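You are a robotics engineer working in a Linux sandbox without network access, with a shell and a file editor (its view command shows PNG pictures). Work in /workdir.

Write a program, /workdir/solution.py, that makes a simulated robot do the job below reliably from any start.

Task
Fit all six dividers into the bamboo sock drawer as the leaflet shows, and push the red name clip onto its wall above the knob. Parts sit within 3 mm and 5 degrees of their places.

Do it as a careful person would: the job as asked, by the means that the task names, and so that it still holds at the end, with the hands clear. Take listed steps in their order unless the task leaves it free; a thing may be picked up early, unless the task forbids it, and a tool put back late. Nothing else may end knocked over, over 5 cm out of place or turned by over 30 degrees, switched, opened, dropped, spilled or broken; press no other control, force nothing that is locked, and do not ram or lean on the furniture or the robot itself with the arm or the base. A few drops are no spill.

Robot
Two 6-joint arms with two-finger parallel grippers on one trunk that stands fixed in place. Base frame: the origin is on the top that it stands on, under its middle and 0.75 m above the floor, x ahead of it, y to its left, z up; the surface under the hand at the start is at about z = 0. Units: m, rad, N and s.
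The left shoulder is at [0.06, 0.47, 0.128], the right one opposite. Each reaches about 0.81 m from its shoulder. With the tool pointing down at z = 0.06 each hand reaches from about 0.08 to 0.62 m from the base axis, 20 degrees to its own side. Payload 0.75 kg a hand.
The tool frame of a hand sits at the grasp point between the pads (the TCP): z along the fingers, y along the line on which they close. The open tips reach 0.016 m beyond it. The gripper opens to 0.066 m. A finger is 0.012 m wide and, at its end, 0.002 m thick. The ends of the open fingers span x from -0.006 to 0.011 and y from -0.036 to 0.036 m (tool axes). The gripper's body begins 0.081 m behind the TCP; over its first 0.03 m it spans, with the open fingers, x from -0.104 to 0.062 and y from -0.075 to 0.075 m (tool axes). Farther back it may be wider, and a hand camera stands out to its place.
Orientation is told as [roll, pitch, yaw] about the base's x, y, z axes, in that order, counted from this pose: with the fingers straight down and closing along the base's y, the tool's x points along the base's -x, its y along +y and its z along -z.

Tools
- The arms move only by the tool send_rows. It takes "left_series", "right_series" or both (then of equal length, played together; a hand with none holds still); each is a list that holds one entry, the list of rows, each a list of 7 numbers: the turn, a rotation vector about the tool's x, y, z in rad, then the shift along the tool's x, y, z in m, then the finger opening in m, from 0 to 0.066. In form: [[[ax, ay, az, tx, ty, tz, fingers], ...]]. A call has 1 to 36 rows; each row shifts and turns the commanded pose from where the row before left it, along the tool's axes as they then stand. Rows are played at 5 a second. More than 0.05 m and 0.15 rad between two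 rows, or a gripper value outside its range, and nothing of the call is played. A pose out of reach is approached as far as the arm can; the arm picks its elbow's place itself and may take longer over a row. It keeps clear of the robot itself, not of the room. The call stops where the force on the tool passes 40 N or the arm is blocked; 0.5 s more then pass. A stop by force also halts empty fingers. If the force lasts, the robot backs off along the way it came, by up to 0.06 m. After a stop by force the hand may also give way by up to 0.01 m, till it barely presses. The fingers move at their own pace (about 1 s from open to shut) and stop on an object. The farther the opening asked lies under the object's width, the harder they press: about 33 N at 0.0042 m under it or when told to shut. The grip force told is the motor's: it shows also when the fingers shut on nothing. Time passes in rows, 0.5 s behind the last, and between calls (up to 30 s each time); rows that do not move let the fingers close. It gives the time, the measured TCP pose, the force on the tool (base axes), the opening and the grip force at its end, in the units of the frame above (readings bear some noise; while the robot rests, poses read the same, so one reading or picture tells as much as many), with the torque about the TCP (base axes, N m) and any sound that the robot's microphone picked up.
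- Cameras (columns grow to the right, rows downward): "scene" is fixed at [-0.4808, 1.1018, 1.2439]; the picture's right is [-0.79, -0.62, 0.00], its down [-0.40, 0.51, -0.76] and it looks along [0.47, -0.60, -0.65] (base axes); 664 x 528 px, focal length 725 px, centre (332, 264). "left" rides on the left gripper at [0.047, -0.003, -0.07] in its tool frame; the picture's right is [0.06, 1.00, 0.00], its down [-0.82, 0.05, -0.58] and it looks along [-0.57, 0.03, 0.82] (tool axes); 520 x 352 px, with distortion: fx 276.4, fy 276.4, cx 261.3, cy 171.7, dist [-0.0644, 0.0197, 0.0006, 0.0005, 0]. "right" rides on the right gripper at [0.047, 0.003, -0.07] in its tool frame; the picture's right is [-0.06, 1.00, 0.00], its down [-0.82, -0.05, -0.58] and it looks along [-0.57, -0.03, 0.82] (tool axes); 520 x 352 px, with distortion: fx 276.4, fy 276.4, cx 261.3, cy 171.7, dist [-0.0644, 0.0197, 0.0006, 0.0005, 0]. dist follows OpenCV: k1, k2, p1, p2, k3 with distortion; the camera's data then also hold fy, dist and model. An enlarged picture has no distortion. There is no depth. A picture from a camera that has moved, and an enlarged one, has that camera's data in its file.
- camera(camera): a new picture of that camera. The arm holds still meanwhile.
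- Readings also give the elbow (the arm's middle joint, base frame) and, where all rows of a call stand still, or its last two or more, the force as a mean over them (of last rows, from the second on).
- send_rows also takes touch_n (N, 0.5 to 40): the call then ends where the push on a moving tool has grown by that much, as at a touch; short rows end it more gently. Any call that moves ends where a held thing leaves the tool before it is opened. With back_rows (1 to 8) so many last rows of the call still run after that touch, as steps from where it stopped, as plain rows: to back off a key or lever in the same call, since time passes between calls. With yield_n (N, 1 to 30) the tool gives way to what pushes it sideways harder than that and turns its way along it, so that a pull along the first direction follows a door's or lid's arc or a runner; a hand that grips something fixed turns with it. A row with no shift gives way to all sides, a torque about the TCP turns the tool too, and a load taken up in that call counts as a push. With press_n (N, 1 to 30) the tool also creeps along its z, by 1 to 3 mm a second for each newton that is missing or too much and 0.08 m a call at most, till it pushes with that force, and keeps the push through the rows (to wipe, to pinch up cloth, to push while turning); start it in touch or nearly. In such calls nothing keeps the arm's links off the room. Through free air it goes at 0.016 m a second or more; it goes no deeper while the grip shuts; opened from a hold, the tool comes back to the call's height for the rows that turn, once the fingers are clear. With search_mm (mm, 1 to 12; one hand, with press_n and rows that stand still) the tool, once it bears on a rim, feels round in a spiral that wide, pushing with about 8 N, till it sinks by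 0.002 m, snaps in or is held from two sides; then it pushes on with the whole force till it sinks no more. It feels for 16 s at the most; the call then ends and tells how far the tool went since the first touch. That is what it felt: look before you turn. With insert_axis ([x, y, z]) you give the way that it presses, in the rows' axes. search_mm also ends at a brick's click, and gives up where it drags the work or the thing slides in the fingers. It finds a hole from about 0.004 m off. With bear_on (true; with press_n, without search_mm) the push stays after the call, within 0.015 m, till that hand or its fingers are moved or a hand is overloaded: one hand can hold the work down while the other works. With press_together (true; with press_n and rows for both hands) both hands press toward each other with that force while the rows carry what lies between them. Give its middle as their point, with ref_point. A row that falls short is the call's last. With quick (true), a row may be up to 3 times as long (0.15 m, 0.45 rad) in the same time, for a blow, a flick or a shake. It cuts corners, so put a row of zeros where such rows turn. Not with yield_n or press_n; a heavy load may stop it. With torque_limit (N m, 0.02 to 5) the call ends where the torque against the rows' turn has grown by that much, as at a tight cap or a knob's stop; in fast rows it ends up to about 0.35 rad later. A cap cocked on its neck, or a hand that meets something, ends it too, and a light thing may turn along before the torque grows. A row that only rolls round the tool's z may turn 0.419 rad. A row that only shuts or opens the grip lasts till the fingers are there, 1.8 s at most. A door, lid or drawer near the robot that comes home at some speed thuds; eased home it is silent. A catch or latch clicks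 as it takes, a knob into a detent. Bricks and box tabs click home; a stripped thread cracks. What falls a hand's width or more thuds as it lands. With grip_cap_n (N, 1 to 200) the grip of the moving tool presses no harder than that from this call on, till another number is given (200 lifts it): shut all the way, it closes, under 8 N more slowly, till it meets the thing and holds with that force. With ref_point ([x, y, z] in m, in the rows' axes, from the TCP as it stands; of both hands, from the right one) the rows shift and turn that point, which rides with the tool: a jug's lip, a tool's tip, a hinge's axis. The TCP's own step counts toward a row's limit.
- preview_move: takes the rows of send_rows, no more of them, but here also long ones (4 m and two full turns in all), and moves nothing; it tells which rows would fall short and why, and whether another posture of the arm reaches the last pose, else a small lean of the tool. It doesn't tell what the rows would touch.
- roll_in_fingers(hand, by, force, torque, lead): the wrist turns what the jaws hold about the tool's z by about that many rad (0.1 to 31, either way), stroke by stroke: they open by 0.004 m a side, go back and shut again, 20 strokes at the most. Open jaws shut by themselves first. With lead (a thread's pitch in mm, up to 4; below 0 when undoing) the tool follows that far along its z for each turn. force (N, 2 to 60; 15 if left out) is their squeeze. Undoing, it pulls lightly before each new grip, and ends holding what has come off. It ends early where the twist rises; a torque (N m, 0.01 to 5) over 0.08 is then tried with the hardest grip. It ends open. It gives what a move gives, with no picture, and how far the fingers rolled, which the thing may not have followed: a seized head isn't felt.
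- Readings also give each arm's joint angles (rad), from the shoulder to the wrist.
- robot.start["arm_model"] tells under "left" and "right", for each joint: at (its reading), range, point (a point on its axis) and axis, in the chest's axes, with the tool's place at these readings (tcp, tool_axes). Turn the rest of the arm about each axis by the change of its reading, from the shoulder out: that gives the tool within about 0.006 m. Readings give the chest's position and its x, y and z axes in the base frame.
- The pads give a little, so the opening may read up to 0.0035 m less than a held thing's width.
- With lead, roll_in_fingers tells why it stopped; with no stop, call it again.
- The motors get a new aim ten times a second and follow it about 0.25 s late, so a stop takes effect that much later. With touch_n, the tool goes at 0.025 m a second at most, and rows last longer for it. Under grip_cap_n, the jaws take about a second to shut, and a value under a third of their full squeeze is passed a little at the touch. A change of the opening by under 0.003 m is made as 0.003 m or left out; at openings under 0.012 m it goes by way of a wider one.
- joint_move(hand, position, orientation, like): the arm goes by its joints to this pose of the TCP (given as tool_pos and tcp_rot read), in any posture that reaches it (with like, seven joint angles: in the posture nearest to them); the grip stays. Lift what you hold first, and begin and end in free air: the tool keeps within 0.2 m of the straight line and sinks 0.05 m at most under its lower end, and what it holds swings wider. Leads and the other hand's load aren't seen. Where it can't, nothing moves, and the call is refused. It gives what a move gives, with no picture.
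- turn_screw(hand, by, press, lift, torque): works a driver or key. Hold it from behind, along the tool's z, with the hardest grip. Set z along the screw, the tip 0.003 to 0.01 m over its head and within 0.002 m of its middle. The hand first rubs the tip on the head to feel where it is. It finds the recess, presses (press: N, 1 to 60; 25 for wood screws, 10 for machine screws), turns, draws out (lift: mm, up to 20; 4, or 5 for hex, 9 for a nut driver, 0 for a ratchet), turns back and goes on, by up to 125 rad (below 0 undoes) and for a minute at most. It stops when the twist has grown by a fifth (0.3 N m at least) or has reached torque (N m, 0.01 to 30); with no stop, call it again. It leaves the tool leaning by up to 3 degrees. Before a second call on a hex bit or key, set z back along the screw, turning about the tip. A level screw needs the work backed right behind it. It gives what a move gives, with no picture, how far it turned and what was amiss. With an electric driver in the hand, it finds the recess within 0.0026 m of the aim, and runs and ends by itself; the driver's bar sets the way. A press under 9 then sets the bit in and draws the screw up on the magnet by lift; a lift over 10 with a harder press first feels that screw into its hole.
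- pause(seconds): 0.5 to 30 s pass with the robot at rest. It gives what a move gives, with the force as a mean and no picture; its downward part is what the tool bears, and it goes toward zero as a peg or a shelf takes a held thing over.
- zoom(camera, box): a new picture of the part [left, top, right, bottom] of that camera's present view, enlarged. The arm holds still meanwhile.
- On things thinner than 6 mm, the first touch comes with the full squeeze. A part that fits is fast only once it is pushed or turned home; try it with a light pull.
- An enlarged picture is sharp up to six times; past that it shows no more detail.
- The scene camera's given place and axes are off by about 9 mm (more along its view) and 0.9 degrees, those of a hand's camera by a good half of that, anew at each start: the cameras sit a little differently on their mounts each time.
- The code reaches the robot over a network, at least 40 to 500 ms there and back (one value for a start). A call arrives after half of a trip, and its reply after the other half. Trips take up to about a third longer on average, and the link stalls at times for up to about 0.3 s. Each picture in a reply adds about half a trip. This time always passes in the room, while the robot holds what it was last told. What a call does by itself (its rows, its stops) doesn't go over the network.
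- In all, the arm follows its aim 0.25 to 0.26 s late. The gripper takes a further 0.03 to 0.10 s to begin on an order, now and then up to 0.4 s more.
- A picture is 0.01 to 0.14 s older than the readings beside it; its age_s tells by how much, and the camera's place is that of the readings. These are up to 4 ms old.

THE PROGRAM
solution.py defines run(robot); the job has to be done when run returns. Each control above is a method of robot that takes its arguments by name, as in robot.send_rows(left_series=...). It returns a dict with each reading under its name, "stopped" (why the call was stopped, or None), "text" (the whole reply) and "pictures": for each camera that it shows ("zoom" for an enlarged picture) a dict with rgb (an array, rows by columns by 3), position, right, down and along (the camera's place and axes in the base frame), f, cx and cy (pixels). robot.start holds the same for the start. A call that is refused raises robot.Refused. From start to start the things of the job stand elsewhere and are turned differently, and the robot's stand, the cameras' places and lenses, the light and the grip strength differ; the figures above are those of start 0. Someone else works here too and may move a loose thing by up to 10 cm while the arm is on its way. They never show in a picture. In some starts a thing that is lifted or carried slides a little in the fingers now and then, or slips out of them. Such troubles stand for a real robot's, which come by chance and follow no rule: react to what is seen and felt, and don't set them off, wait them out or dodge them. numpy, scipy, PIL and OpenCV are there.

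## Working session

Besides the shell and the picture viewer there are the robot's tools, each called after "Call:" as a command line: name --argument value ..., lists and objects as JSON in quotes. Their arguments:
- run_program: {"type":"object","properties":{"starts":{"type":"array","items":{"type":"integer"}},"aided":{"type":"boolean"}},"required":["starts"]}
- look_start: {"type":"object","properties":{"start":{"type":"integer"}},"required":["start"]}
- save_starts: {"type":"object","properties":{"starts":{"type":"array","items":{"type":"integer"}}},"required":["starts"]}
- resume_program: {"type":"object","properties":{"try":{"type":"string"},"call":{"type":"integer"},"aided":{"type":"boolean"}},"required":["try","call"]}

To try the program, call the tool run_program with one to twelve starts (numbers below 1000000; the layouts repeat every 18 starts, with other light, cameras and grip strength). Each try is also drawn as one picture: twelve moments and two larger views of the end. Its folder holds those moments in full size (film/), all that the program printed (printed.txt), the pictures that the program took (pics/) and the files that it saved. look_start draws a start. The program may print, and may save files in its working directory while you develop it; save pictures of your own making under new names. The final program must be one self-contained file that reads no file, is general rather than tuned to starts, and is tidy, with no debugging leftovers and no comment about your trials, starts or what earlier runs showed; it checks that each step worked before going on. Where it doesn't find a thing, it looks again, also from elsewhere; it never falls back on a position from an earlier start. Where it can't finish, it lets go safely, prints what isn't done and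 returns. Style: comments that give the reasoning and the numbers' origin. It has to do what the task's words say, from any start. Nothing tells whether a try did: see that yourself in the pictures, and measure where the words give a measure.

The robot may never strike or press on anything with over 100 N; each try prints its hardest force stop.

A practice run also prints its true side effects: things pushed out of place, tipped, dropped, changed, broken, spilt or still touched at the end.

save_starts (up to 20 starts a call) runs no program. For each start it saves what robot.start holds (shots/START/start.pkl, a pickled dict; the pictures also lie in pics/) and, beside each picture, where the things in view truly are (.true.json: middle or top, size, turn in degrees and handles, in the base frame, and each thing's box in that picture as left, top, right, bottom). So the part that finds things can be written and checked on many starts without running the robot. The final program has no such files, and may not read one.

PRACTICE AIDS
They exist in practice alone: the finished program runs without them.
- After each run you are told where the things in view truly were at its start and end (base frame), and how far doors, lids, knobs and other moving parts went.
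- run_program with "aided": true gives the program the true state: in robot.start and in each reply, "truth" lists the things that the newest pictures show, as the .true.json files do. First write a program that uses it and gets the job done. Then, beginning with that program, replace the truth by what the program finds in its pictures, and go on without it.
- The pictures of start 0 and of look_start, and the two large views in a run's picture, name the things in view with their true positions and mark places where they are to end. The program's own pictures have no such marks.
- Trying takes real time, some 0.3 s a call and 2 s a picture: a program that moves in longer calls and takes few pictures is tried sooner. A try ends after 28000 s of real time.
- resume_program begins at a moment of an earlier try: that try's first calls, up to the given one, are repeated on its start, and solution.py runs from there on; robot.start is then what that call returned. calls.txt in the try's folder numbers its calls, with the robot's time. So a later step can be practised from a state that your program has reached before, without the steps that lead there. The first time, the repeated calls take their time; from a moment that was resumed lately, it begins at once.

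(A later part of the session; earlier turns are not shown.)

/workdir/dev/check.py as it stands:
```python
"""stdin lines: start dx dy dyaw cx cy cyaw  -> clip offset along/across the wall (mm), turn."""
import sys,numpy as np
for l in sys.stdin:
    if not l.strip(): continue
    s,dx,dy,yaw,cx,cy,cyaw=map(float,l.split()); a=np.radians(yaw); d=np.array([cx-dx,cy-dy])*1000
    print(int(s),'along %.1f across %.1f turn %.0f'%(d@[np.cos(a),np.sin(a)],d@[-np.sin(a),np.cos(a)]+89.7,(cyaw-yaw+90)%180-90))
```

Call:
run_program --starts '[72,73,74,75,76,77,108,109,110,111,112,113]'

```text
start 72: the program ran to its end; ended at 1373 s after 658 calls; force stops 0; side effects: none; picture: runs/025_start72/film.png
truly, at the start (base frame, m): bamboo sock drawer middle [0.397, 0.11, 0.045], turned -90.0 degrees; long divider middle [0.392, 0.39, 0.038], turned 0.0 degrees; long divider middle [0.392, 0.335, 0.038], turned 0.0 degrees; short divider middle [0.352, -0.115, 0.038], turned 0.0 degrees; short divider middle [0.352, -0.16, 0.038], turned 0.0 degrees; short divider middle [0.352, -0.205, 0.038], turned 0.0 degrees; short divider middle [0.352, -0.25, 0.038], turned 0.0 degrees; red name clip middle [0.433, 0.49, 0.022], turned -99.0 degrees; grey work board middle [0.392, 0.11, 0.01], turned -90.0 degrees; sock drawer leaflet middle [0.704, 0.11, 0.133], turned -90.0 degrees; base tier front snap bead middle [0.435, 0.583, 0.217], slid to 0.0 (shut 0.0, open 0.004); base tier left door middle [0.326, 0.581, 0.121], turned to 0.0 degrees (shut 0.0, open 150.0)
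truly, at the end (base frame, m): bamboo sock drawer middle [0.397, 0.11, 0.045], turned -90.0 degrees; long divider middle [0.439, 0.11, 0.05], turned -90.0 degrees; long divider middle [0.375, 0.11, 0.05], turned -90.0 degrees; short divider middle [0.407, 0.017, 0.05], turned 0.0 degrees; short divider middle [0.408, 0.202, 0.05], turned 0.0 degrees; short divider middle [0.408, 0.141, 0.05], turned 0.0 degrees; short divider middle [0.407, 0.079, 0.05], turned -180.0 degrees; red name clip middle [0.307, 0.111, 0.071], turned -90.0 degrees; base tier left door middle [0.326, 0.581, 0.121], turned to 0.0 degrees (shut 0.0, open 150.0); sponge middle [0.26, -0.57, 0.016]; base tier front snap bead middle [0.435, 0.583, 0.217], slid to 0.0 (shut 0.0, open 0.004); base tier door frame middle [0.435, 0.581, 0.096], turned to 90.0 degrees (shut 0.0, open 90.0); grey work board middle [0.392, 0.11, 0.01], turned -90.0 degrees; base tier right door middle [0.544, 0.58, 0.121], turned to 0.0 degrees (shut 0.0, open 150.0)
truly, parts that move: base tier front snap bead slides from 0 (shut) to 4 (open) mm: 0 at the start, 0 to 0 on the way, 0 at the end; base tier left door turns from 0 (shut) to 150 (open) degrees: 0 at the start, 0 to 0 on the way, 0 at the end; base tier door frame turns from 0 (shut) to 90 (open) degrees: 90 at the start, 90 to 90 on the way, 90 at the end; base tier right door turns from 0 (shut) to 150 (open) degrees: 0 at the start, 0 to 0 on the way, 0 at the end; base tier left side panel turns from 0 (shut) to 90 (open) degrees: 90 at the start, 90 to 90 on the way, 90 at the end
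short divider: it slipped out of the right hand
short divider: no hand gets at it
short divider: no hand gets at it

start 73: the program ran to its end; ended at 922 s after 498 calls; force stops 0; side effects: none; picture: runs/025_start73/film.png
truly, at the start (base frame, m): bamboo sock drawer middle [0.355, 0.091, 0.045], turned -149.0 degrees; long divider middle [0.392, 0.39, 0.038], turned 0.0 degrees; long divider middle [0.392, 0.335, 0.038], turned 0.0 degrees; short divider middle [0.352, -0.115, 0.038], turned 0.0 degrees; short divider middle [0.352, -0.16, 0.038], turned 0.0 degrees; short divider middle [0.352, -0.205, 0.038], turned 0.0 degrees; short divider middle [0.352, -0.25, 0.038], turned 0.0 degrees; red name clip middle [0.361, 0.453, 0.022], turned 120.0 degrees; grey work board middle [0.392, 0.11, 0.01], turned -90.0 degrees; sock drawer leaflet middle [0.709, 0.126, 0.133], turned -91.0 degrees
truly, at the end (base frame, m): bamboo sock drawer middle [0.355, 0.091, 0.045], turned -149.0 degrees; long divider middle [0.344, 0.11, 0.05], turned 31.0 degrees; long divider middle [0.377, 0.055, 0.05], turned -149.0 degrees; short divider middle [0.441, 0.13, 0.05], turned 121.0 degrees; short divider middle [0.387, 0.098, 0.05], turned 121.0 degrees; short divider middle [0.334, 0.065, 0.05], turned -59.0 degrees; short divider middle [0.28, 0.035, 0.05], turned -59.0 degrees; red name clip middle [0.309, 0.168, 0.071], turned -149.0 degrees; base tier left door middle [0.324, 0.585, 0.121], turned to 0.0 degrees (shut 0.0, open 150.0); sponge middle [0.26, -0.57, 0.016]; grey work board middle [0.392, 0.11, 0.01], turned -90.0 degrees; base tier door frame middle [0.433, 0.586, 0.096], turned to 90.0 degrees (shut 0.0, open 90.0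); base tier right door middle [0.542, 0.585, 0.121], turned to 0.0 degrees (shut 0.0, open 150.0)
truly, parts that move: base tier door frame turns from 0 (shut) to 90 (open) degrees: 90 at the start, 90 to 90 on the way, 90 at the end; base tier right door turns from 0 (shut) to 150 (open) degrees: 0 at the start, 0 to 0 on the way, 0 at the end; base tier left door turns from 0 (shut) to 150 (open) degrees: 0 at the start, 0 to 0 on the way, 0 at the end; base tier left side panel turns from 0 (shut) to 90 (open) degrees: 90 at the start, 90 to 90 on the way, 90 at the end

start 74: the program ran to its end; ended at 869 s after 461 calls; force stops 0; side effects: none; picture: runs/025_start74/film.png
truly, at the start (base frame, m): bamboo sock drawer middle [0.364, 0.107, 0.045], turned -110.0 degrees; long divider middle [0.392, 0.39, 0.038], turned 0.0 degrees; long divider middle [0.392, 0.335, 0.038], turned 0.0 degrees; short divider middle [0.352, -0.115, 0.038], turned 0.0 degrees; short divider middle [0.352, -0.16, 0.038], turned 0.0 degrees; short divider middle [0.352, -0.205, 0.038], turned 0.0 degrees; short divider middle [0.352, -0.25, 0.038], turned 0.0 degrees; red name clip middle [0.468, 0.482, 0.022], turned 160.0 degrees; grey work board middle [0.392, 0.11, 0.01], turned -90.0 degrees; sock drawer leaflet middle [0.704, 0.11, 0.133], turned -90.0 degrees; base tier left door middle [0.331, 0.587, 0.121], turned to 0.0 degrees (shut 0.0, open 150.0); base tier front snap bead middle [0.44, 0.589, 0.217], slid to 0.0 (shut 0.0, open 0.004)
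truly, at the end (base frame, m): bamboo sock drawer middle [0.364, 0.107, 0.045], turned -110.0 degrees; long divider middle [0.343, 0.115, 0.05], turned -110.0 degrees; long divider middle [0.403, 0.093, 0.05], turned 70.0 degrees; short divider middle [0.404, 0.192, 0.05], turned -20.0 degrees; short divider middle [0.383, 0.133, 0.05], turned -20.0 degrees; short divider middle [0.362, 0.075, 0.05], turned 160.0 degrees; short divider middle [0.342, 0.016, 0.05], turned -19.0 degrees; red name clip middle [0.279, 0.136, 0.071], turned 70.0 degrees; base tier left door middle [0.331, 0.587, 0.121], turned to 0.0 degrees (shut 0.0, open 150.0); sponge middle [0.26, -0.57, 0.016]; base tier front snap bead middle [0.44, 0.589, 0.217], slid to 0.0 (shut 0.0, open 0.004); grey work board middle [0.392, 0.11, 0.01], turned -90.0 degrees; base tier door frame middle [0.44, 0.587, 0.096], turned to 90.0 degrees (shut 0.0, open 90.0); base tier right door middle [0.549, 0.587, 0.121], turned to 0.0 degrees (shut 0.0, open 150.0)
truly, parts that move: base tier left door turns from 0 (shut) to 150 (open) degrees: 0 at the start, 0 to 0 on the way, 0 at the end; base tier front snap bead slides from 0 (shut) to 4 (open) mm: 0 at the start, 0 to 0 on the way, 0 at the end; base tier door frame turns from 0 (shut) to 90 (open) degrees: 90 at the start, 90 to 90 on the way, 90 at the end; base tier right door turns from 0 (shut) to 150 (open) degrees: 0 at the start, 0 to 0 on the way, 0 at the end; base tier left side panel turns from 0 (shut) to 90 (open) degrees: 90 at the start, 90 to 90 on the way, 90 at the end

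start 75: the program ran to its end; ended at 941 s after 436 calls; force stops 0; side effects: none; picture: runs/025_start75/film.png
truly, at the start (base frame, m): bamboo sock drawer middle [0.371, 0.121, 0.045], turned -7.0 degrees; long divider middle [0.392, 0.39, 0.038], turned 0.0 degrees; long divider middle [0.392, 0.335, 0.038], turned 0.0 degrees; short divider middle [0.352, -0.115, 0.038], turned 0.0 degrees; short divider middle [0.352, -0.16, 0.038], turned 0.0 degrees; short divider middle [0.352, -0.205, 0.038], turned 0.0 degrees; short divider middle [0.352, -0.25, 0.038], turned 0.0 degrees; red name clip middle [0.356, 0.455, 0.022], turned -102.0 degrees; grey work board middle [0.392, 0.11, 0.01], turned -90.0 degrees; base tier left door middle [0.271, 0.576, 0.121], turned to 0.0 degrees (shut 0.0, open 150.0); sock drawer leaflet middle [0.711, 0.136, 0.133], turned -92.0 degrees
truly, at the end (base frame, m): bamboo sock drawer middle [0.371, 0.121, 0.045], turned -7.0 degrees; long divider middle [0.368, 0.098, 0.05], turned -7.0 degrees; long divider middle [0.376, 0.162, 0.05], turned 173.0 degrees; short divider middle [0.279, 0.142, 0.05], turned -97.0 degrees; short divider middle [0.341, 0.134, 0.05], turned -97.0 degrees; short divider middle [0.403, 0.127, 0.05], turned -97.0 degrees; short divider middle [0.464, 0.119, 0.05], turned 83.0 degrees; red name clip middle [0.359, 0.032, 0.071], turned -7.0 degrees; base tier left door middle [0.271, 0.576, 0.121], turned to 0.0 degrees (shut 0.0, open 150.0); sponge middle [0.26, -0.57, 0.016]; base tier door frame middle [0.38, 0.577, 0.096], turned to 90.0 degrees (shut 0.0, open 90.0); grey work board middle [0.392, 0.11, 0.01], turned -90.0 degrees; base tier right door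 middle [0.489, 0.578, 0.121], turned to 0.0 degrees (shut 0.0, open 150.0)
truly, parts that move: base tier left door turns from 0 (shut) to 150 (open) degrees: 0 at the start, 0 to 0 on the way, 0 at the end; spray bottle trigger turns from 0 (shut) to 20 (open) degrees: -0 at the start, -0 to -0 on the way, -0 at the end; base tier right door turns from 0 (shut) to 150 (open) degrees: 0 at the start, 0 to 0 on the way, 0 at the end; base tier door frame turns from 0 (shut) to 90 (open) degrees: 90 at the start, 90 to 90 on the way, 90 at the end; base tier front snap bead slides from 0 (shut) to 4 (open) mm: 0 at the start, 0 to 0 on the way, 0 at the end; base tier right side panel turns from 0 (shut) to 90 (open) degrees: 90 at the start, 90 to 90 on the way, 90 at the end; base tier left side panel turns from 0 (shut) to 90 (open) degrees: 90 at the start, 90 to 90 on the way, 90 at the end; base tier left snap bead slides from 0 (shut) to 4 (open) mm: 0 at the start, 0 to 0 on the way, 0 at the end
name clip: the grip missed it

start 76: the program ran to its end; ended at 715 s after 429 calls; force stops 0; side effects: none; picture: runs/025_start76/film.png
truly, at the start (base frame, m): bamboo sock drawer middle [0.353, 0.159, 0.045], turned 164.0 degrees; long divider middle [0.392, 0.39, 0.038], turned 0.0 degrees; long divider middle [0.392, 0.335, 0.038], turned 0.0 degrees; short divider middle [0.352, -0.115, 0.038], turned 0.0 degrees; short divider middle [0.352, -0.16, 0.038], turned 0.0 degrees; short divider middle [0.352, -0.205, 0.038], turned 0.0 degrees; short divider middle [0.352, -0.25, 0.038], turned 0.0 degrees; red name clip middle [0.415, 0.49, 0.022], turned -55.0 degrees; grey work board middle [0.392, 0.11, 0.01], turned -90.0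 degrees; base tier front snap bead middle [0.44, 0.589, 0.217], slid to 0.0 (shut 0.0, open 0.004); base tier left door middle [0.331, 0.587, 0.121], turned to 0.0 degrees (shut 0.0, open 150.0); base tier door frame middle [0.44, 0.587, 0.096], turned to 90.0 degrees (shut 0.0, open 90.0); sock drawer leaflet middle [0.714, 0.103, 0.133], turned -90.0 degrees; base tier right door middle [0.549, 0.587, 0.121], turned to 0.0 degrees (shut 0.0, open 150.0)
truly, at the end (base frame, m): bamboo sock drawer middle [0.353, 0.159, 0.045], turned 164.0 degrees; long divider middle [0.341, 0.119, 0.05], turned 164.0 degrees; long divider middle [0.358, 0.18, 0.05], turned 164.0 degrees; short divider middle [0.26, 0.174, 0.05], turned -106.0 degrees; short divider middle [0.32, 0.158, 0.05], turned -106.0 degrees; short divider middle [0.38, 0.141, 0.05], turned -106.0 degrees; short divider middle [0.439, 0.124, 0.05], turned -106.0 degrees; red name clip middle [0.377, 0.244, 0.071], turned -16.0 degrees; base tier left door middle [0.331, 0.587, 0.121], turned to 0.0 degrees (shut 0.0, open 150.0); sponge middle [0.26, -0.57, 0.016]; base tier front snap bead middle [0.44, 0.589, 0.217], slid to 0.0 (shut 0.0, open 0.004); grey work board middle [0.392, 0.11, 0.01], turned -90.0 degrees; base tier door frame middle [0.44, 0.587, 0.096], turned to 90.0 degrees (shut 0.0, open 90.0); base tier right door middle [0.549, 0.587, 0.121], turned to 0.0 degrees (shut 0.0, open 150.0)
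truly, parts that move: base tier front snap bead slides from 0 (shut) to 4 (open) mm: 0 at the start, 0 to 0 on the way, 0 at the end; base tier left door turns from 0 (shut) to 150 (open) degrees: 0 at the start, 0 to 0 on the way, 0 at the end; base tier door frame turns from 0 (shut) to 90 (open) degrees: 90 at the start, 90 to 90 on the way, 90 at the end; base tier right door turns from 0 (shut) to 150 (open) degrees: 0 at the start, 0 to 0 on the way, 0 at the end; base tier left side panel turns from 0 (shut) to 90 (open) degrees: 90 at the start, 90 to 90 on the way, 90 at the end

start 77: the program ran to its end; ended at 1307 s after 550 calls; force stops 0; side effects: none; picture: runs/025_start77/film.png
truly, at the start (base frame, m): bamboo sock drawer middle [0.413, 0.15, 0.045], turned -81.0 degrees; long divider middle [0.392, 0.44, 0.038], turned 0.0 degrees; long divider middle [0.392, 0.385, 0.038], turned 0.0 degrees; short divider middle [0.352, -0.065, 0.038], turned 0.0 degrees; short divider middle [0.352, -0.11, 0.038], turned 0.0 degrees; short divider middle [0.352, -0.155, 0.038], turned 0.0 degrees; short divider middle [0.352, -0.2, 0.038], turned 0.0 degrees; red name clip middle [0.426, 0.476, 0.022], turned -13.0 degrees; grey work board middle [0.392, 0.16, 0.01], turned -90.0 degrees; base tier left door middle [0.314, 0.632, 0.121], turned to 0.0 degrees (shut 0.0, open 150.0); base tier door frame middle [0.423, 0.631, 0.096], turned to 90.0 degrees (shut 0.0, open 90.0); sock drawer leaflet middle [0.711, 0.183, 0.133], turned -91.0 degrees; base tier right door middle [0.532, 0.629, 0.121], turned to 0.0 degrees (shut 0.0, open 150.0)
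truly, at the end (base frame, m): bamboo sock drawer middle [0.413, 0.15, 0.045], turned -81.0 degrees; long divider middle [0.391, 0.146, 0.05], turned -80.0 degrees; long divider middle [0.454, 0.157, 0.05], turned 99.0 degrees; short divider middle [0.407, 0.244, 0.05], turned 10.0 degrees; short divider middle [0.418, 0.182, 0.05], turned -171.0 degrees; short divider middle [0.428, 0.121, 0.05], turned 9.0 degrees; short divider middle [0.437, 0.06, 0.05], turned 9.0 degrees; red name clip middle [0.325, 0.135, 0.071], turned -81.0 degrees; sponge middle [0.26, -0.52, 0.016]; grey work board middle [0.392, 0.16, 0.01], turned -90.0 degrees; base tier left door middle [0.314, 0.632, 0.121], turned to 0.0 degrees (shut 0.0, open 150.0); base tier door frame middle [0.423, 0.631, 0.096], turned to 90.0 degrees (shut 0.0, open 90.0); base tier right door middle [0.532, 0.629, 0.121], turned to 0.0 degrees (shut 0.0, open 150.0)
truly, parts that move: base tier left door turns from 0 (shut) to 150 (open) degrees: 0 at the start, 0 to 0 on the way, 0 at the end; base tier door frame turns from 0 (shut) to 90 (open) degrees: 90 at the start, 90 to 90 on the way, 90 at the end; base tier right door turns from 0 (shut) to 150 (open) degrees: 0 at the start, 0 to 0 on the way, 0 at the end; spray bottle trigger turns from 0 (shut) to 20 (open) degrees: -0 at the start, -0 to -0 on the way, -0 at the end; base tier front snap bead slides from 0 (shut) to 4 (open) mm: 0 at the start, 0 to 0 on the way, 0 at the end; base tier left side panel turns from 0 (shut) to 90 (open) degrees: 90 at the start, 90 to 90 on the way, 90 at the end; base tier right side panel turns from 0 (shut) to 90 (open) degrees: 90 at the start, 90 to 90 on the way, 90 at the end
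long divider: it slipped out of the left hand
long divider: it does not seem to sit in its place

start 108: the program ran to its end; ended at 1048 s after 491 calls; force stops 0; side effects: none; picture: runs/025_start108/film.png
truly, at the start (base frame, m): bamboo sock drawer middle [0.397, 0.11, 0.045], turned -90.0 degrees; long divider middle [0.392, 0.39, 0.038], turned 0.0 degrees; long divider middle [0.392, 0.335, 0.038], turned 0.0 degrees; short divider middle [0.352, -0.115, 0.038], turned 0.0 degrees; short divider middle [0.352, -0.16, 0.038], turned 0.0 degrees; short divider middle [0.352, -0.205, 0.038], turned 0.0 degrees; short divider middle [0.352, -0.25, 0.038], turned 0.0 degrees; red name clip middle [0.433, 0.49, 0.022], turned -99.0 degrees; grey work board middle [0.392, 0.11, 0.01], turned -90.0 degrees; sock drawer leaflet middle [0.704, 0.11, 0.133], turned -90.0 degrees; base tier left door middle [0.326, 0.581, 0.121], turned to 0.0 degrees (shut 0.0, open 150.0)
truly, at the end (base frame, m): bamboo sock drawer middle [0.396, 0.11, 0.045], turned -90.0 degrees; long divider middle [0.438, 0.11, 0.05], turned -90.0 degrees; long divider middle [0.374, 0.11, 0.05], turned 90.0 degrees; short divider middle [0.406, 0.202, 0.05], turned 0.0 degrees; short divider middle [0.406, 0.141, 0.05], turned -180.0 degrees; short divider middle [0.406, 0.079, 0.05], turned 0.0 degrees; short divider middle [0.406, 0.017, 0.05], turned -180.0 degrees; red name clip middle [0.307, 0.111, 0.071], turned -89.0 degrees; base tier left door middle [0.326, 0.581, 0.121], turned to 0.0 degrees (shut 0.0, open 150.0); sponge middle [0.26, -0.57, 0.016]; base tier door frame middle [0.435, 0.581, 0.096], turned to 90.0 degrees (shut 0.0, open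 90.0); grey work board middle [0.392, 0.11, 0.01], turned -90.0 degrees; base tier right door middle [0.544, 0.58, 0.121], turned to 0.0 degrees (shut 0.0, open 150.0)
truly, parts that move: base tier left door turns from 0 (shut) to 150 (open) degrees: 0 at the start, 0 to 0 on the way, 0 at the end; base tier door frame turns from 0 (shut) to 90 (open) degrees: 90 at the start, 90 to 90 on the way, 90 at the end; base tier right door turns from 0 (shut) to 150 (open) degrees: 0 at the start, 0 to 0 on the way, 0 at the end; base tier left side panel turns from 0 (shut) to 90 (open) degrees: 90 at the start, 90 to 90 on the way, 90 at the end; base tier front snap bead slides from 0 (shut) to 4 (open) mm: 0 at the start, 0 to 0 on the way, 0 at the end; base tier right side panel turns from 0 (shut) to 90 (open) degrees: 90 at the start, 90 to 90 on the way, 90 at the end

start 109: the program ran to its end; ended at 927 s after 477 calls; force stops 0; side effects: none; picture: runs/025_start109/film.png
truly, at the start (base frame, m): bamboo sock drawer middle [0.355, 0.091, 0.045], turned -149.0 degrees; long divider middle [0.392, 0.39, 0.038], turned 0.0 degrees; long divider middle [0.392, 0.335, 0.038], turned 0.0 degrees; short divider middle [0.352, -0.115, 0.038], turned 0.0 degrees; short divider middle [0.352, -0.16, 0.038], turned 0.0 degrees; short divider middle [0.352, -0.205, 0.038], turned 0.0 degrees; short divider middle [0.352, -0.25, 0.038], turned 0.0 degrees; red name clip middle [0.361, 0.453, 0.022], turned 120.0 degrees; grey work board middle [0.392, 0.11, 0.01], turned -90.0 degrees; sock drawer leaflet middle [0.709, 0.126, 0.133], turned -91.0 degrees
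truly, at the end (base frame, m): bamboo sock drawer middle [0.355, 0.091, 0.045], turned -149.0 degrees; long divider middle [0.344, 0.109, 0.05], turned -149.0 degrees; long divider middle [0.377, 0.055, 0.05], turned -149.0 degrees; short divider middle [0.441, 0.13, 0.05], turned -59.0 degrees; short divider middle [0.387, 0.099, 0.05], turned -59.0 degrees; short divider middle [0.334, 0.065, 0.05], turned 121.0 degrees; short divider middle [0.281, 0.034, 0.05], turned -59.0 degrees; red name clip middle [0.309, 0.167, 0.071], turned -149.0 degrees; base tier left door middle [0.324, 0.585, 0.121], turned to 0.0 degrees (shut 0.0, open 150.0); base tier door frame middle [0.433, 0.586, 0.096], turned to 90.0 degrees (shut 0.0, open 90.0); sponge middle [0.26, -0.57, 0.016]; grey work board middle [0.392, 0.11, 0.01], turned -90.0 degrees; base tier right door middle [0.542, 0.585, 0.121], turned to 0.0 degrees (shut 0.0, open 150.0)
truly, parts that move: spray bottle trigger turns from 0 (shut) to 20 (open) degrees: -0 at the start, -0 to -0 on the way, -0 at the end; base tier door frame turns from 0 (shut) to 90 (open) degrees: 90 at the start, 90 to 90 on the way, 90 at the end; base tier right door turns from 0 (shut) to 150 (open) degrees: 0 at the start, 0 to 0 on the way, 0 at the end; base tier left door turns from 0 (shut) to 150 (open) degrees: 0 at the start, 0 to 0 on the way, 0 at the end; base tier left side panel turns from 0 (shut) to 90 (open) degrees: 90 at the start, 90 to 90 on the way, 90 at the end

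start 110: the program ran to its end; ended at 1020 s after 485 calls; force stops 0; side effects: none; picture: runs/025_start110/film.png
truly, at the start (base frame, m): bamboo sock drawer middle [0.364, 0.107, 0.045], turned -110.0 degrees; long divider middle [0.392, 0.39, 0.038], turned 0.0 degrees; long divider middle [0.392, 0.335, 0.038], turned 0.0 degrees; short divider middle [0.352, -0.115, 0.038], turned 0.0 degrees; short divider middle [0.352, -0.16, 0.038], turned 0.0 degrees; short divider middle [0.352, -0.205, 0.038], turned 0.0 degrees; short divider middle [0.352, -0.25, 0.038], turned 0.0 degrees; red name clip middle [0.468, 0.482, 0.022], turned 160.0 degrees; grey work board middle [0.392, 0.11, 0.01], turned -90.0 degrees; sock drawer leaflet middle [0.704, 0.11, 0.133], turned -90.0 degrees; base tier left door middle [0.331, 0.587, 0.121], turned to 0.0 degrees (shut 0.0, open 150.0)
truly, at the end (base frame, m): bamboo sock drawer middle [0.364, 0.107, 0.045], turned -110.0 degrees; long divider middle [0.343, 0.114, 0.05], turned -110.0 degrees; long divider middle [0.403, 0.093, 0.05], turned 70.0 degrees; short divider middle [0.405, 0.192, 0.05], turned -20.0 degrees; short divider middle [0.384, 0.133, 0.05], turned -20.0 degrees; short divider middle [0.363, 0.075, 0.05], turned -19.0 degrees; short divider middle [0.342, 0.015, 0.05], turned -20.0 degrees; red name clip middle [0.279, 0.136, 0.071], turned 71.0 degrees; base tier left door middle [0.331, 0.587, 0.121], turned to 0.0 degrees (shut 0.0, open 150.0); sponge middle [0.26, -0.57, 0.016]; grey work board middle [0.392, 0.11, 0.01], turned -90.0 degrees; base tier door frame middle [0.44, 0.587, 0.096], turned to 90.0 degrees (shut 0.0, open 90.0); base tier right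 door middle [0.549, 0.587, 0.121], turned to 0.0 degrees (shut 0.0, open 150.0)
truly, parts that move: base tier left door turns from 0 (shut) to 150 (open) degrees: 0 at the start, 0 to 0 on the way, 0 at the end; spray bottle trigger turns from 0 (shut) to 20 (open) degrees: -0 at the start, -0 to -0 on the way, -0 at the end; base tier door frame turns from 0 (shut) to 90 (open) degrees: 90 at the start, 90 to 90 on the way, 90 at the end; base tier right door turns from 0 (shut) to 150 (open) degrees: 0 at the start, 0 to 0 on the way, 0 at the end; base tier left side panel turns from 0 (shut) to 90 (open) degrees: 90 at the start, 90 to 90 on the way, 90 at the end; base tier front snap bead slides from 0 (shut) to 4 (open) mm: 0 at the start, 0 to 0 on the way, 0 at the end

start 111: the program ran to its end; ended at 882 s after 494 calls; force stops 0; side effects: none; picture: runs/025_start111/film.png
truly, at the start (base frame, m): bamboo sock drawer middle [0.371, 0.121, 0.045], turned -7.0 degrees; long divider middle [0.392, 0.39, 0.038], turned 0.0 degrees; long divider middle [0.392, 0.335, 0.038], turned 0.0 degrees; short divider middle [0.352, -0.115, 0.038], turned 0.0 degrees; short divider middle [0.352, -0.16, 0.038], turned 0.0 degrees; short divider middle [0.352, -0.205, 0.038], turned 0.0 degrees; short divider middle [0.352, -0.25, 0.038], turned 0.0 degrees; red name clip middle [0.356, 0.455, 0.022], turned -102.0 degrees; grey work board middle [0.392, 0.11, 0.01], turned -90.0 degrees; base tier left door middle [0.271, 0.576, 0.121], turned to 0.0 degrees (shut 0.0, open 150.0); base tier door frame middle [0.38, 0.577, 0.096], turned to 90.0 degrees (shut 0.0, open 90.0); sock drawer leaflet middle [0.711, 0.136, 0.133],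 turned -92.0 degrees; base tier right door middle [0.489, 0.578, 0.121], turned to 0.0 degrees (shut 0.0, open 150.0)
truly, at the end (base frame, m): bamboo sock drawer middle [0.371, 0.121, 0.045], turned -7.0 degrees; long divider middle [0.376, 0.164, 0.05], turned -7.0 degrees; long divider middle [0.368, 0.1, 0.05], turned 173.0 degrees; short divider middle [0.28, 0.143, 0.05], turned 83.0 degrees; short divider middle [0.341, 0.135, 0.05], turned -97.0 degrees; short divider middle [0.403, 0.127, 0.05], turned 83.0 degrees; short divider middle [0.464, 0.121, 0.05], turned -97.0 degrees; red name clip middle [0.359, 0.033, 0.071], turned -8.0 degrees; base tier left door middle [0.271, 0.576, 0.121], turned to 0.0 degrees (shut 0.0, open 150.0); base tier door frame middle [0.38, 0.577, 0.096], turned to 90.0 degrees (shut 0.0, open 90.0); grey work board middle [0.392, 0.11, 0.01], turned -90.0 degrees; base tier right door middle [0.489, 0.578, 0.121], turned to 0.0 degrees (shut 0.0, open 150.0)
truly, parts that move: base tier left door turns from 0 (shut) to 150 (open) degrees: 0 at the start, 0 to 0 on the way, 0 at the end; base tier door frame turns from 0 (shut) to 90 (open) degrees: 90 at the start, 90 to 90 on the way, 90 at the end; base tier right door turns from 0 (shut) to 150 (open) degrees: 0 at the start, 0 to 0 on the way, 0 at the end; base tier right side panel turns from 0 (shut) to 90 (open) degrees: 90 at the start, 90 to 90 on the way, 90 at the end; base tier left side panel turns from 0 (shut) to 90 (open) degrees: 90 at the start, 90 to 90 on the way, 90 at the end

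start 112: the program ran to its end; ended at 610 s after 383 calls; force stops 0; side effects: none; picture: runs/025_start112/film.png
truly, at the start (base frame, m): bamboo sock drawer middle [0.353, 0.159, 0.045], turned 164.0 degrees; long divider middle [0.392, 0.39, 0.038], turned 0.0 degrees; long divider middle [0.392, 0.335, 0.038], turned 0.0 degrees; short divider middle [0.352, -0.115, 0.038], turned 0.0 degrees; short divider middle [0.352, -0.16, 0.038], turned 0.0 degrees; short divider middle [0.352, -0.205, 0.038], turned 0.0 degrees; short divider middle [0.352, -0.25, 0.038], turned 0.0 degrees; red name clip middle [0.415, 0.49, 0.022], turned -55.0 degrees; grey work board middle [0.392, 0.11, 0.01], turned -90.0 degrees; sock drawer leaflet middle [0.714, 0.103, 0.133], turned -90.0 degrees; base tier left door middle [0.331, 0.587, 0.121], turned to 0.0 degrees (shut 0.0, open 150.0); base tier front snap bead middle [0.44, 0.589, 0.217], slid to 0.0 (shut 0.0, open 0.004)
truly, at the end (base frame, m): bamboo sock drawer middle [0.353, 0.159, 0.045], turned 164.0 degrees; long divider middle [0.359, 0.179, 0.05], turned -16.0 degrees; long divider middle [0.341, 0.118, 0.05], turned 164.0 degrees; short divider middle [0.261, 0.174, 0.05], turned -106.0 degrees; short divider middle [0.32, 0.157, 0.05], turned -106.0 degrees; short divider middle [0.38, 0.14, 0.05], turned -106.0 degrees; short divider middle [0.439, 0.123, 0.05], turned -106.0 degrees; red name clip middle [0.378, 0.244, 0.071], turned -16.0 degrees; base tier left door middle [0.331, 0.587, 0.121], turned to 0.0 degrees (shut 0.0, open 150.0); sponge middle [0.26, -0.57, 0.016]; base tier front snap bead middle [0.44, 0.589, 0.217], slid to 0.0 (shut 0.0, open 0.004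); grey work board middle [0.392, 0.11, 0.01], turned -90.0 degrees; base tier door frame middle [0.44, 0.587, 0.096], turned to 90.0 degrees (shut 0.0, open 90.0); base tier right door middle [0.549, 0.587, 0.121], turned to 0.0 degrees (shut 0.0, open 150.0)
truly, parts that move: base tier left door turns from 0 (shut) to 150 (open) degrees: 0 at the start, 0 to 0 on the way, 0 at the end; base tier front snap bead slides from 0 (shut) to 4 (open) mm: 0 at the start, 0 to 0 on the way, 0 at the end; spray bottle trigger turns from 0 (shut) to 20 (open) degrees: -0 at the start, -0 to -0 on the way, -0 at the end; base tier door frame turns from 0 (shut) to 90 (open) degrees: 90 at the start, 90 to 90 on the way, 90 at the end; base tier right door turns from 0 (shut) to 150 (open) degrees: 0 at the start, 0 to 0 on the way, 0 at the end; base tier left side panel turns from 0 (shut) to 90 (open) degrees: 90 at the start, 90 to 90 on the way, 90 at the end

start 113: the program ran to its end; ended at 893 s after 437 calls; force stops 0; side effects: none; picture: runs/025_start113/film.png
truly, at the start (base frame, m): bamboo sock drawer middle [0.413, 0.15, 0.045], turned -81.0 degrees; long divider middle [0.392, 0.44, 0.038], turned 0.0 degrees; long divider middle [0.392, 0.385, 0.038], turned 0.0 degrees; short divider middle [0.352, -0.065, 0.038], turned 0.0 degrees; short divider middle [0.352, -0.11, 0.038], turned 0.0 degrees; short divider middle [0.352, -0.155, 0.038], turned 0.0 degrees; short divider middle [0.352, -0.2, 0.038], turned 0.0 degrees; red name clip middle [0.426, 0.476, 0.022], turned -13.0 degrees; grey work board middle [0.392, 0.16, 0.01], turned -90.0 degrees
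truly, at the end (base frame, m): bamboo sock drawer middle [0.413, 0.15, 0.045], turned -81.0 degrees; long divider middle [0.391, 0.147, 0.05], turned -81.0 degrees; long divider middle [0.454, 0.157, 0.05], turned 99.0 degrees; short divider middle [0.407, 0.244, 0.05], turned -171.0 degrees; short divider middle [0.418, 0.183, 0.05], turned -171.0 degrees; short divider middle [0.428, 0.121, 0.05], turned -171.0 degrees; short divider middle [0.438, 0.061, 0.05], turned 9.0 degrees; red name clip middle [0.325, 0.136, 0.071], turned -81.0 degrees; sponge middle [0.26, -0.52, 0.016]; grey work board middle [0.392, 0.16, 0.01], turned -90.0 degrees; base tier left door middle [0.314, 0.632, 0.121], turned to 0.0 degrees (shut 0.0, open 150.0); base tier front snap bead middle [0.423, 0.633, 0.217], slid to 0.0 (shut 0.0, open 0.004); base tier door frame middle [0.423, 0.631, 0.096], turned to 90.0 degrees (shut 0.0, open 90.0); base tier right door middle [0.532, 0.629, 0.121], turned to 0.0 degrees (shut 0.0, open 150.0)
truly, parts that move: base tier front snap bead slides from 0 (shut) to 4 (open) mm: 0 at the start, 0 to 0 on the way, 0 at the end; base tier left door turns from 0 (shut) to 150 (open) degrees: 0 at the start, 0 to 0 on the way, 0 at the end; base tier door frame turns from 0 (shut) to 90 (open) degrees: 90 at the start, 90 to 90 on the way, 90 at the end; base tier right door turns from 0 (shut) to 150 (open) degrees: 0 at the start, 0 to 0 on the way, 0 at the end; base tier left side panel turns from 0 (shut) to 90 (open) degrees: 90 at the start, 90 to 90 on the way, 90 at the end
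```

```bash
cd /workdir && cp final_v17.py solution.py && python3 dev/check.py <<'E'
72 0.397 0.11 -90 0.307 0.111 -90
73 0.355 0.091 -149 0.309 0.168 -149
74 0.364 0.107 -110 0.279 0.136 70
75 0.371 0.121 -7 0.359 0.032 -7
76 0.353 0.159 164 0.377 0.244 -16
77 0.413 0.15 -81 0.325 0.135 -81
108 0.396 0.11 -90 0.307 0.111 -89
109 0.355 0.091 -149 0.309 0.167 -149
110 0.364 0.107 -110 0.279 0.136 71
111 0.371 0.121 -7 0.359 0.033 -8
112 0.353 0.159 164 0.378 0.244 -16
113 0.413 0.15 -81 0.325 0.136 -81
E
grep -E 'TROUBLE|== |add |stock' runs/025_start72/log.txt | sed -n '13,46p' | cut -c1-140; echo; grep -B7 -A1 TROUBLE runs/025_start75/log.txt | cut -c1-140; echo;  grep -E 'TROUBLE|== |add |stock|ends' runs/025_start77/log.txt | sed -n '9,40p' | cut -c1-140
```

```text
72 along -1.0 across -0.3 turn 0
73 along -0.2 across 0.0 turn 0
74 along 1.8 across -0.1 turn 0
75 along -1.1 across -0.1 turn 0
76 along 0.4 across 1.4 turn 0
77 along 1.0 across 0.4 turn 0
108 along -1.0 across 0.7 turn 1
109 along 0.3 across 0.9 turn 0
110 along 1.8 across -0.1 turn 1
111 along -1.2 across 0.9 turn -1
112 along -0.6 across 1.1 turn 0
113 along 0.1 across 0.6 turn 0
[79|77] == long divider left takes [x0 z52 dir [   0    0 -100] cl y c-] fit 
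[89|78] == long divider left has [x2 z51 dir [  1   0 -99] cl y c-] fit 
[142|89] == short divider right takes [x-89 z51 dir [ 86   0 -50] cl y c+] pass [x0 z52 dir [   0    0 -100] cl y c-]
[157|91] TROUBLE it slipped out of the right hand
[198|113] stock [0.86, 0.98, 0.92, 0.93, 0.16, 0.81, 0.78, 0.93, 0.85]
[198|148] add short divider 0.65 [619.9 139.1  14. ] [ 87.3 -87.9 -55.8]
[198|150] == short divider right takes [x-89 z51 dir [ 86   0 -50] cl y c+] pass [x0 z52 dir [   0    0 -100] cl y c-]
[208|151] == short divider right has [x-90 z51 dir [ 86   0 -50] cl y c+] pass [x0 z52 dir [   0    0 -100] cl y c-]
[229|160] == short divider left has [x-1 z53 dir [ -1   0 -99] cl y c-] fit 
[281|194] == short divider right takes [x-89 z51 dir [ 86   0 -50] cl y c+] pass [x0 z52 dir [   0    0 -100] cl y c-]
[292|195] == short divider right has [x-88 z51 dir [ 86   0 -50] cl y c+] pass [x0 z52 dir [   0    0 -100] cl y c-]
[313|200] == short divider left has [x-1 z52 dir [  0   0 -99] cl y c-] fit 
[355|240] == short divider right takes [x89 z51 dir [-86   0 -50] cl y c-] pass [x0 z52 dir [   0    0 -100] cl y c-]
[366|241] == short divider right has [x88 z52 dir [-86   0 -50] cl y c-] pass [x0 z52 dir [   0    0 -100] cl y c-]
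[387|245] == short divider left has [x-1 z52 dir [  0   0 -99] cl y c-] fit 
[432|276] TROUBLE no hand gets at it
[471|303] stock [0.84, 0.96, 0.84, 0.86, 0.81, 0.74, 0.86, 0.8, 0.58]
[471|341] add short divider 0.65 [619.7  73.6  11.8] [-83.2 -83.1  58.3]
[471|343] TROUBLE no hand gets at it
[510|370] stock [0.83, 0.97, 0.82, 0.87, 0.79, 0.78, 0.84, 0.8, 0.61]
[510|406] add short divider 0.97 [324.2 -83.8  18.2] [  0.6 141.7 110.5]
[510|407] == short divider right takes [x69 z29 dir [-25 -96   0] cl z c-] pass [x2 z52 dir [-17   0 -98] cl y c+]
[520|409] == short divider right has [x67 z29 dir [-26 -96   0] cl z c-] pass [x2 z52 dir [-17   0 -98] cl y c-]
[539|410] == short divider left has [x3 z53 dir [-17   0 -98] cl y c-] fit 
[577|430] == name clip left takes [x-2 z28 dir [ 17   0 -98] cl y c+] fit 
[585|430] == name clip left has [x-2 z27 dir [ 17   0 -98] cl y c+] fit 

[328|109] == name clip left takes [x0 z28 dir [   0    0 -100] cl y c-] fit 
[328|109] travel left 1 [356.2 468.3  96.5]
[331|110] look [0.62] [0.54, 0.8]
[331|110]   drawer [372.3 144.1   8.5] 172.89
[331|110]   bias left [-0.4 -0.4 -1.3  0.4 -0.  -0.2]
[336|110] at grip [-0.2 -0.5 -1.2  3.1 -0.8 -1.9]
[337|110] width 0.0
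[337|110] TROUBLE the grip missed it
[347|110] travel right 1 [ 332.6 -374.5  201. ]

[38|63] add name clip 0.73 [418.5 472.3  23. ] [  2.8  -2.5 -12.2]
[38|65] == long divider left takes [x0 z52 dir [   0    0 -100] cl y c-] fit 
[49|66] == long divider left has [x-0 z52 dir [  0   0 -99] cl y c-] fit 
[54|67] ends [-1.   0.5 84.3 -1.   0.9 80.5] grip [ -0.3   0.6   0.7 -11.2   3.9  -2.9]
[63|68] ends [ 0.9  0.3 62.3  0.9 -0.6 61.7] grip [ -0.1   0.5   6.  -10.3   7.3  -1.1]
[67|69] ends [-1.1  0.8 51.9 -1.1  0.3 52.2] grip [ -0.2   0.7   5.9 -13.3   5.6  -1.5]
[71|70] ends [-0.6 -0.2  0.2 -0.6  0.1  0.5] grip [-0.1  0.5  6.  -9.   2.7 -0.6]
[74|71] ends [-0.8 -0.  -0.  -0.8 -0.   0.6] grip [-0.1  0.5  6.1 -8.7  1.2  0.5]
[80|72] ends [-0.8 -0.  -0.  -0.8  0.6 -0.1] grip [-0.1  0.5  6.1 -8.7  1.2  0.5]
[80|74] == long divider left takes [x0 z52 dir [   0    0 -100] cl y c+] fit 
[91|74] TROUBLE it slipped out of the left hand
[132|93] stock [0.9, 0.97, 0.89, 0.92, 0.9, 0.91, 0.85, 0.78, 0.59]
[132|111] add name clip 0.68 [418.  471.8  23.4] [  0.8  -3.8 -14. ]
[132|113] == long divider left takes [x0 z52 dir [   0    0 -100] cl y c+] fit 
[144|114] == long divider left has [x-1 z52 dir [  0   0 -99] cl y c+] fit 
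[149|115] ends [-0.8  1.7 85.  -0.8  0.  86.7] grip [-1.9  0.1 -0.6 -5.5 -1.3  0.8]
[153|117] ends [ 0.4  0.2 63.2  0.4 -0.  65.1] grip [ -1.9   0.5  -0.6 -11.4  -1.9  -0.4]
[158|118] ends [-0.9 -1.1 50.5 -0.9 -0.9 51.5] grip [ -1.8   0.6  -0.2 -10.9  -0.5  -1.5]
[162|124] ends [ 1.2 -0.2 58.3  1.2 -0.9 57.6] grip [  -0.8    0.   -58.2 3135.2   -2.4  -19.7]
[167|129] ends [ 1.1 -0.5 58.9  1.1 -1.4 57.1] grip [  -0.8   -0.   -58.  3137.    -2.   -13.8]
[175|131] ends [ 1.1  0.3 57.7  1.1  0.5 58.4] grip [  -0.8   -0.   -58.  3137.    -2.   -13.8]
[175|131] TROUBLE it does not seem to sit in its place
[214|153] stock [0.89, 0.95, 0.88, 0.9, 0.9, 0.91, 0.82, 0.85, 0.83]
[214|155] == short divider left takes [x-65 z55 dir [ 49   0 -86] cl y c+] fit 
[227|156] == short divider left has [x-65 z54 dir [ 49   0 -86] cl y c+] fit 
[232|157] ends [-5.2  1.1 85.7 -5.9  2.2 68.5] grip [ -5.1   0.2   1.   -4.  -79.3  -2.9]
[237|158] ends [ 0.2 -0.3 65.1  0.2  0.1 65.4] grip [ -5.2   0.2   1.2  -3.5 -79.   -2.8]
[243|160] ends [-1.4  0.2 51.6 -1.4  0.3 50.9] grip [ -5.3   0.3   1.4  -4.5 -78.8  -2.9]
[247|161] ends [-1.  -0.2  0.4 -1.  -1.   0.1] grip [ -5.6   0.9   1.6 -13.6 -80.4  -8.3]
[250|162] ends [-1.  -1.   0.6 -1.  -1.3  0.2] grip [ -5.7   1.3   1.6 -18.5 -81.1 -12.3]
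[256|163] ends [-0.9 -1.4  0.2 -0.9 -1.3  0.2] grip [ -5.7   1.3   1.6 -18.5 -81.1 -12.3]
[256|164] == short divider right takes [x89 z51 dir [-86   0 -50] cl y c-] pass [x0 z52 dir [   0    0 -100] cl y c-]
```

```bash
cd /workdir && grep -E '^\[16[0-2]' runs/025_start77/log.txt | cut -c1-140; grep -E 'add name|stock' runs/025_start75/log.txt | cut -c1-140; python3 -c "
import cv2,numpy as np
a=cv2.imread('runs/025_start77/looks/162.jpg'); b=cv2.imread('runs/025_start75/looks/331.jpg')
cv2.imwrite('/tmp/v.png',np.vstack([a,b[:530]]))"
```

```text
[162|119] look [0.9, 0.59] [0.91, 0.73, 0.86]
[162|120]    rival 0.63 0.74
[162|123]    rival 0.71 1.04
[162|123]   drawer [414.  148.4   8.5] 99.33
[162|124]   bias left [-0.4  0.4 -0.1  3.5  1.3 -1.1]
[162|124]   bias right [-0.2 -0.3  0.8  6.9 -2.7 -2.2]
[162|124] ends [ 1.2 -0.2 58.3  1.2 -0.9 57.6] grip [  -0.8    0.   -58.2 3135.2   -2.4  -19.7]
[38|8] add name clip 0.0 None None
[38|29] stock [0.92, 0.96, 0.91, 0.94, 0.9, 0.91, 0.87, 0.87]
[38|29] add name clip 0.78 [356.1 467.9  22. ] [  -0.4    0.4 -102.4]
[378|138] stock [0.88, 0.95, 0.87, 0.91, 0.91, 0.92, 0.86, 0.89, 0.07]
[378|138] add name clip 0.79 [411.8 477.5  22.7] [ 0.7  0.4 54.8]
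```

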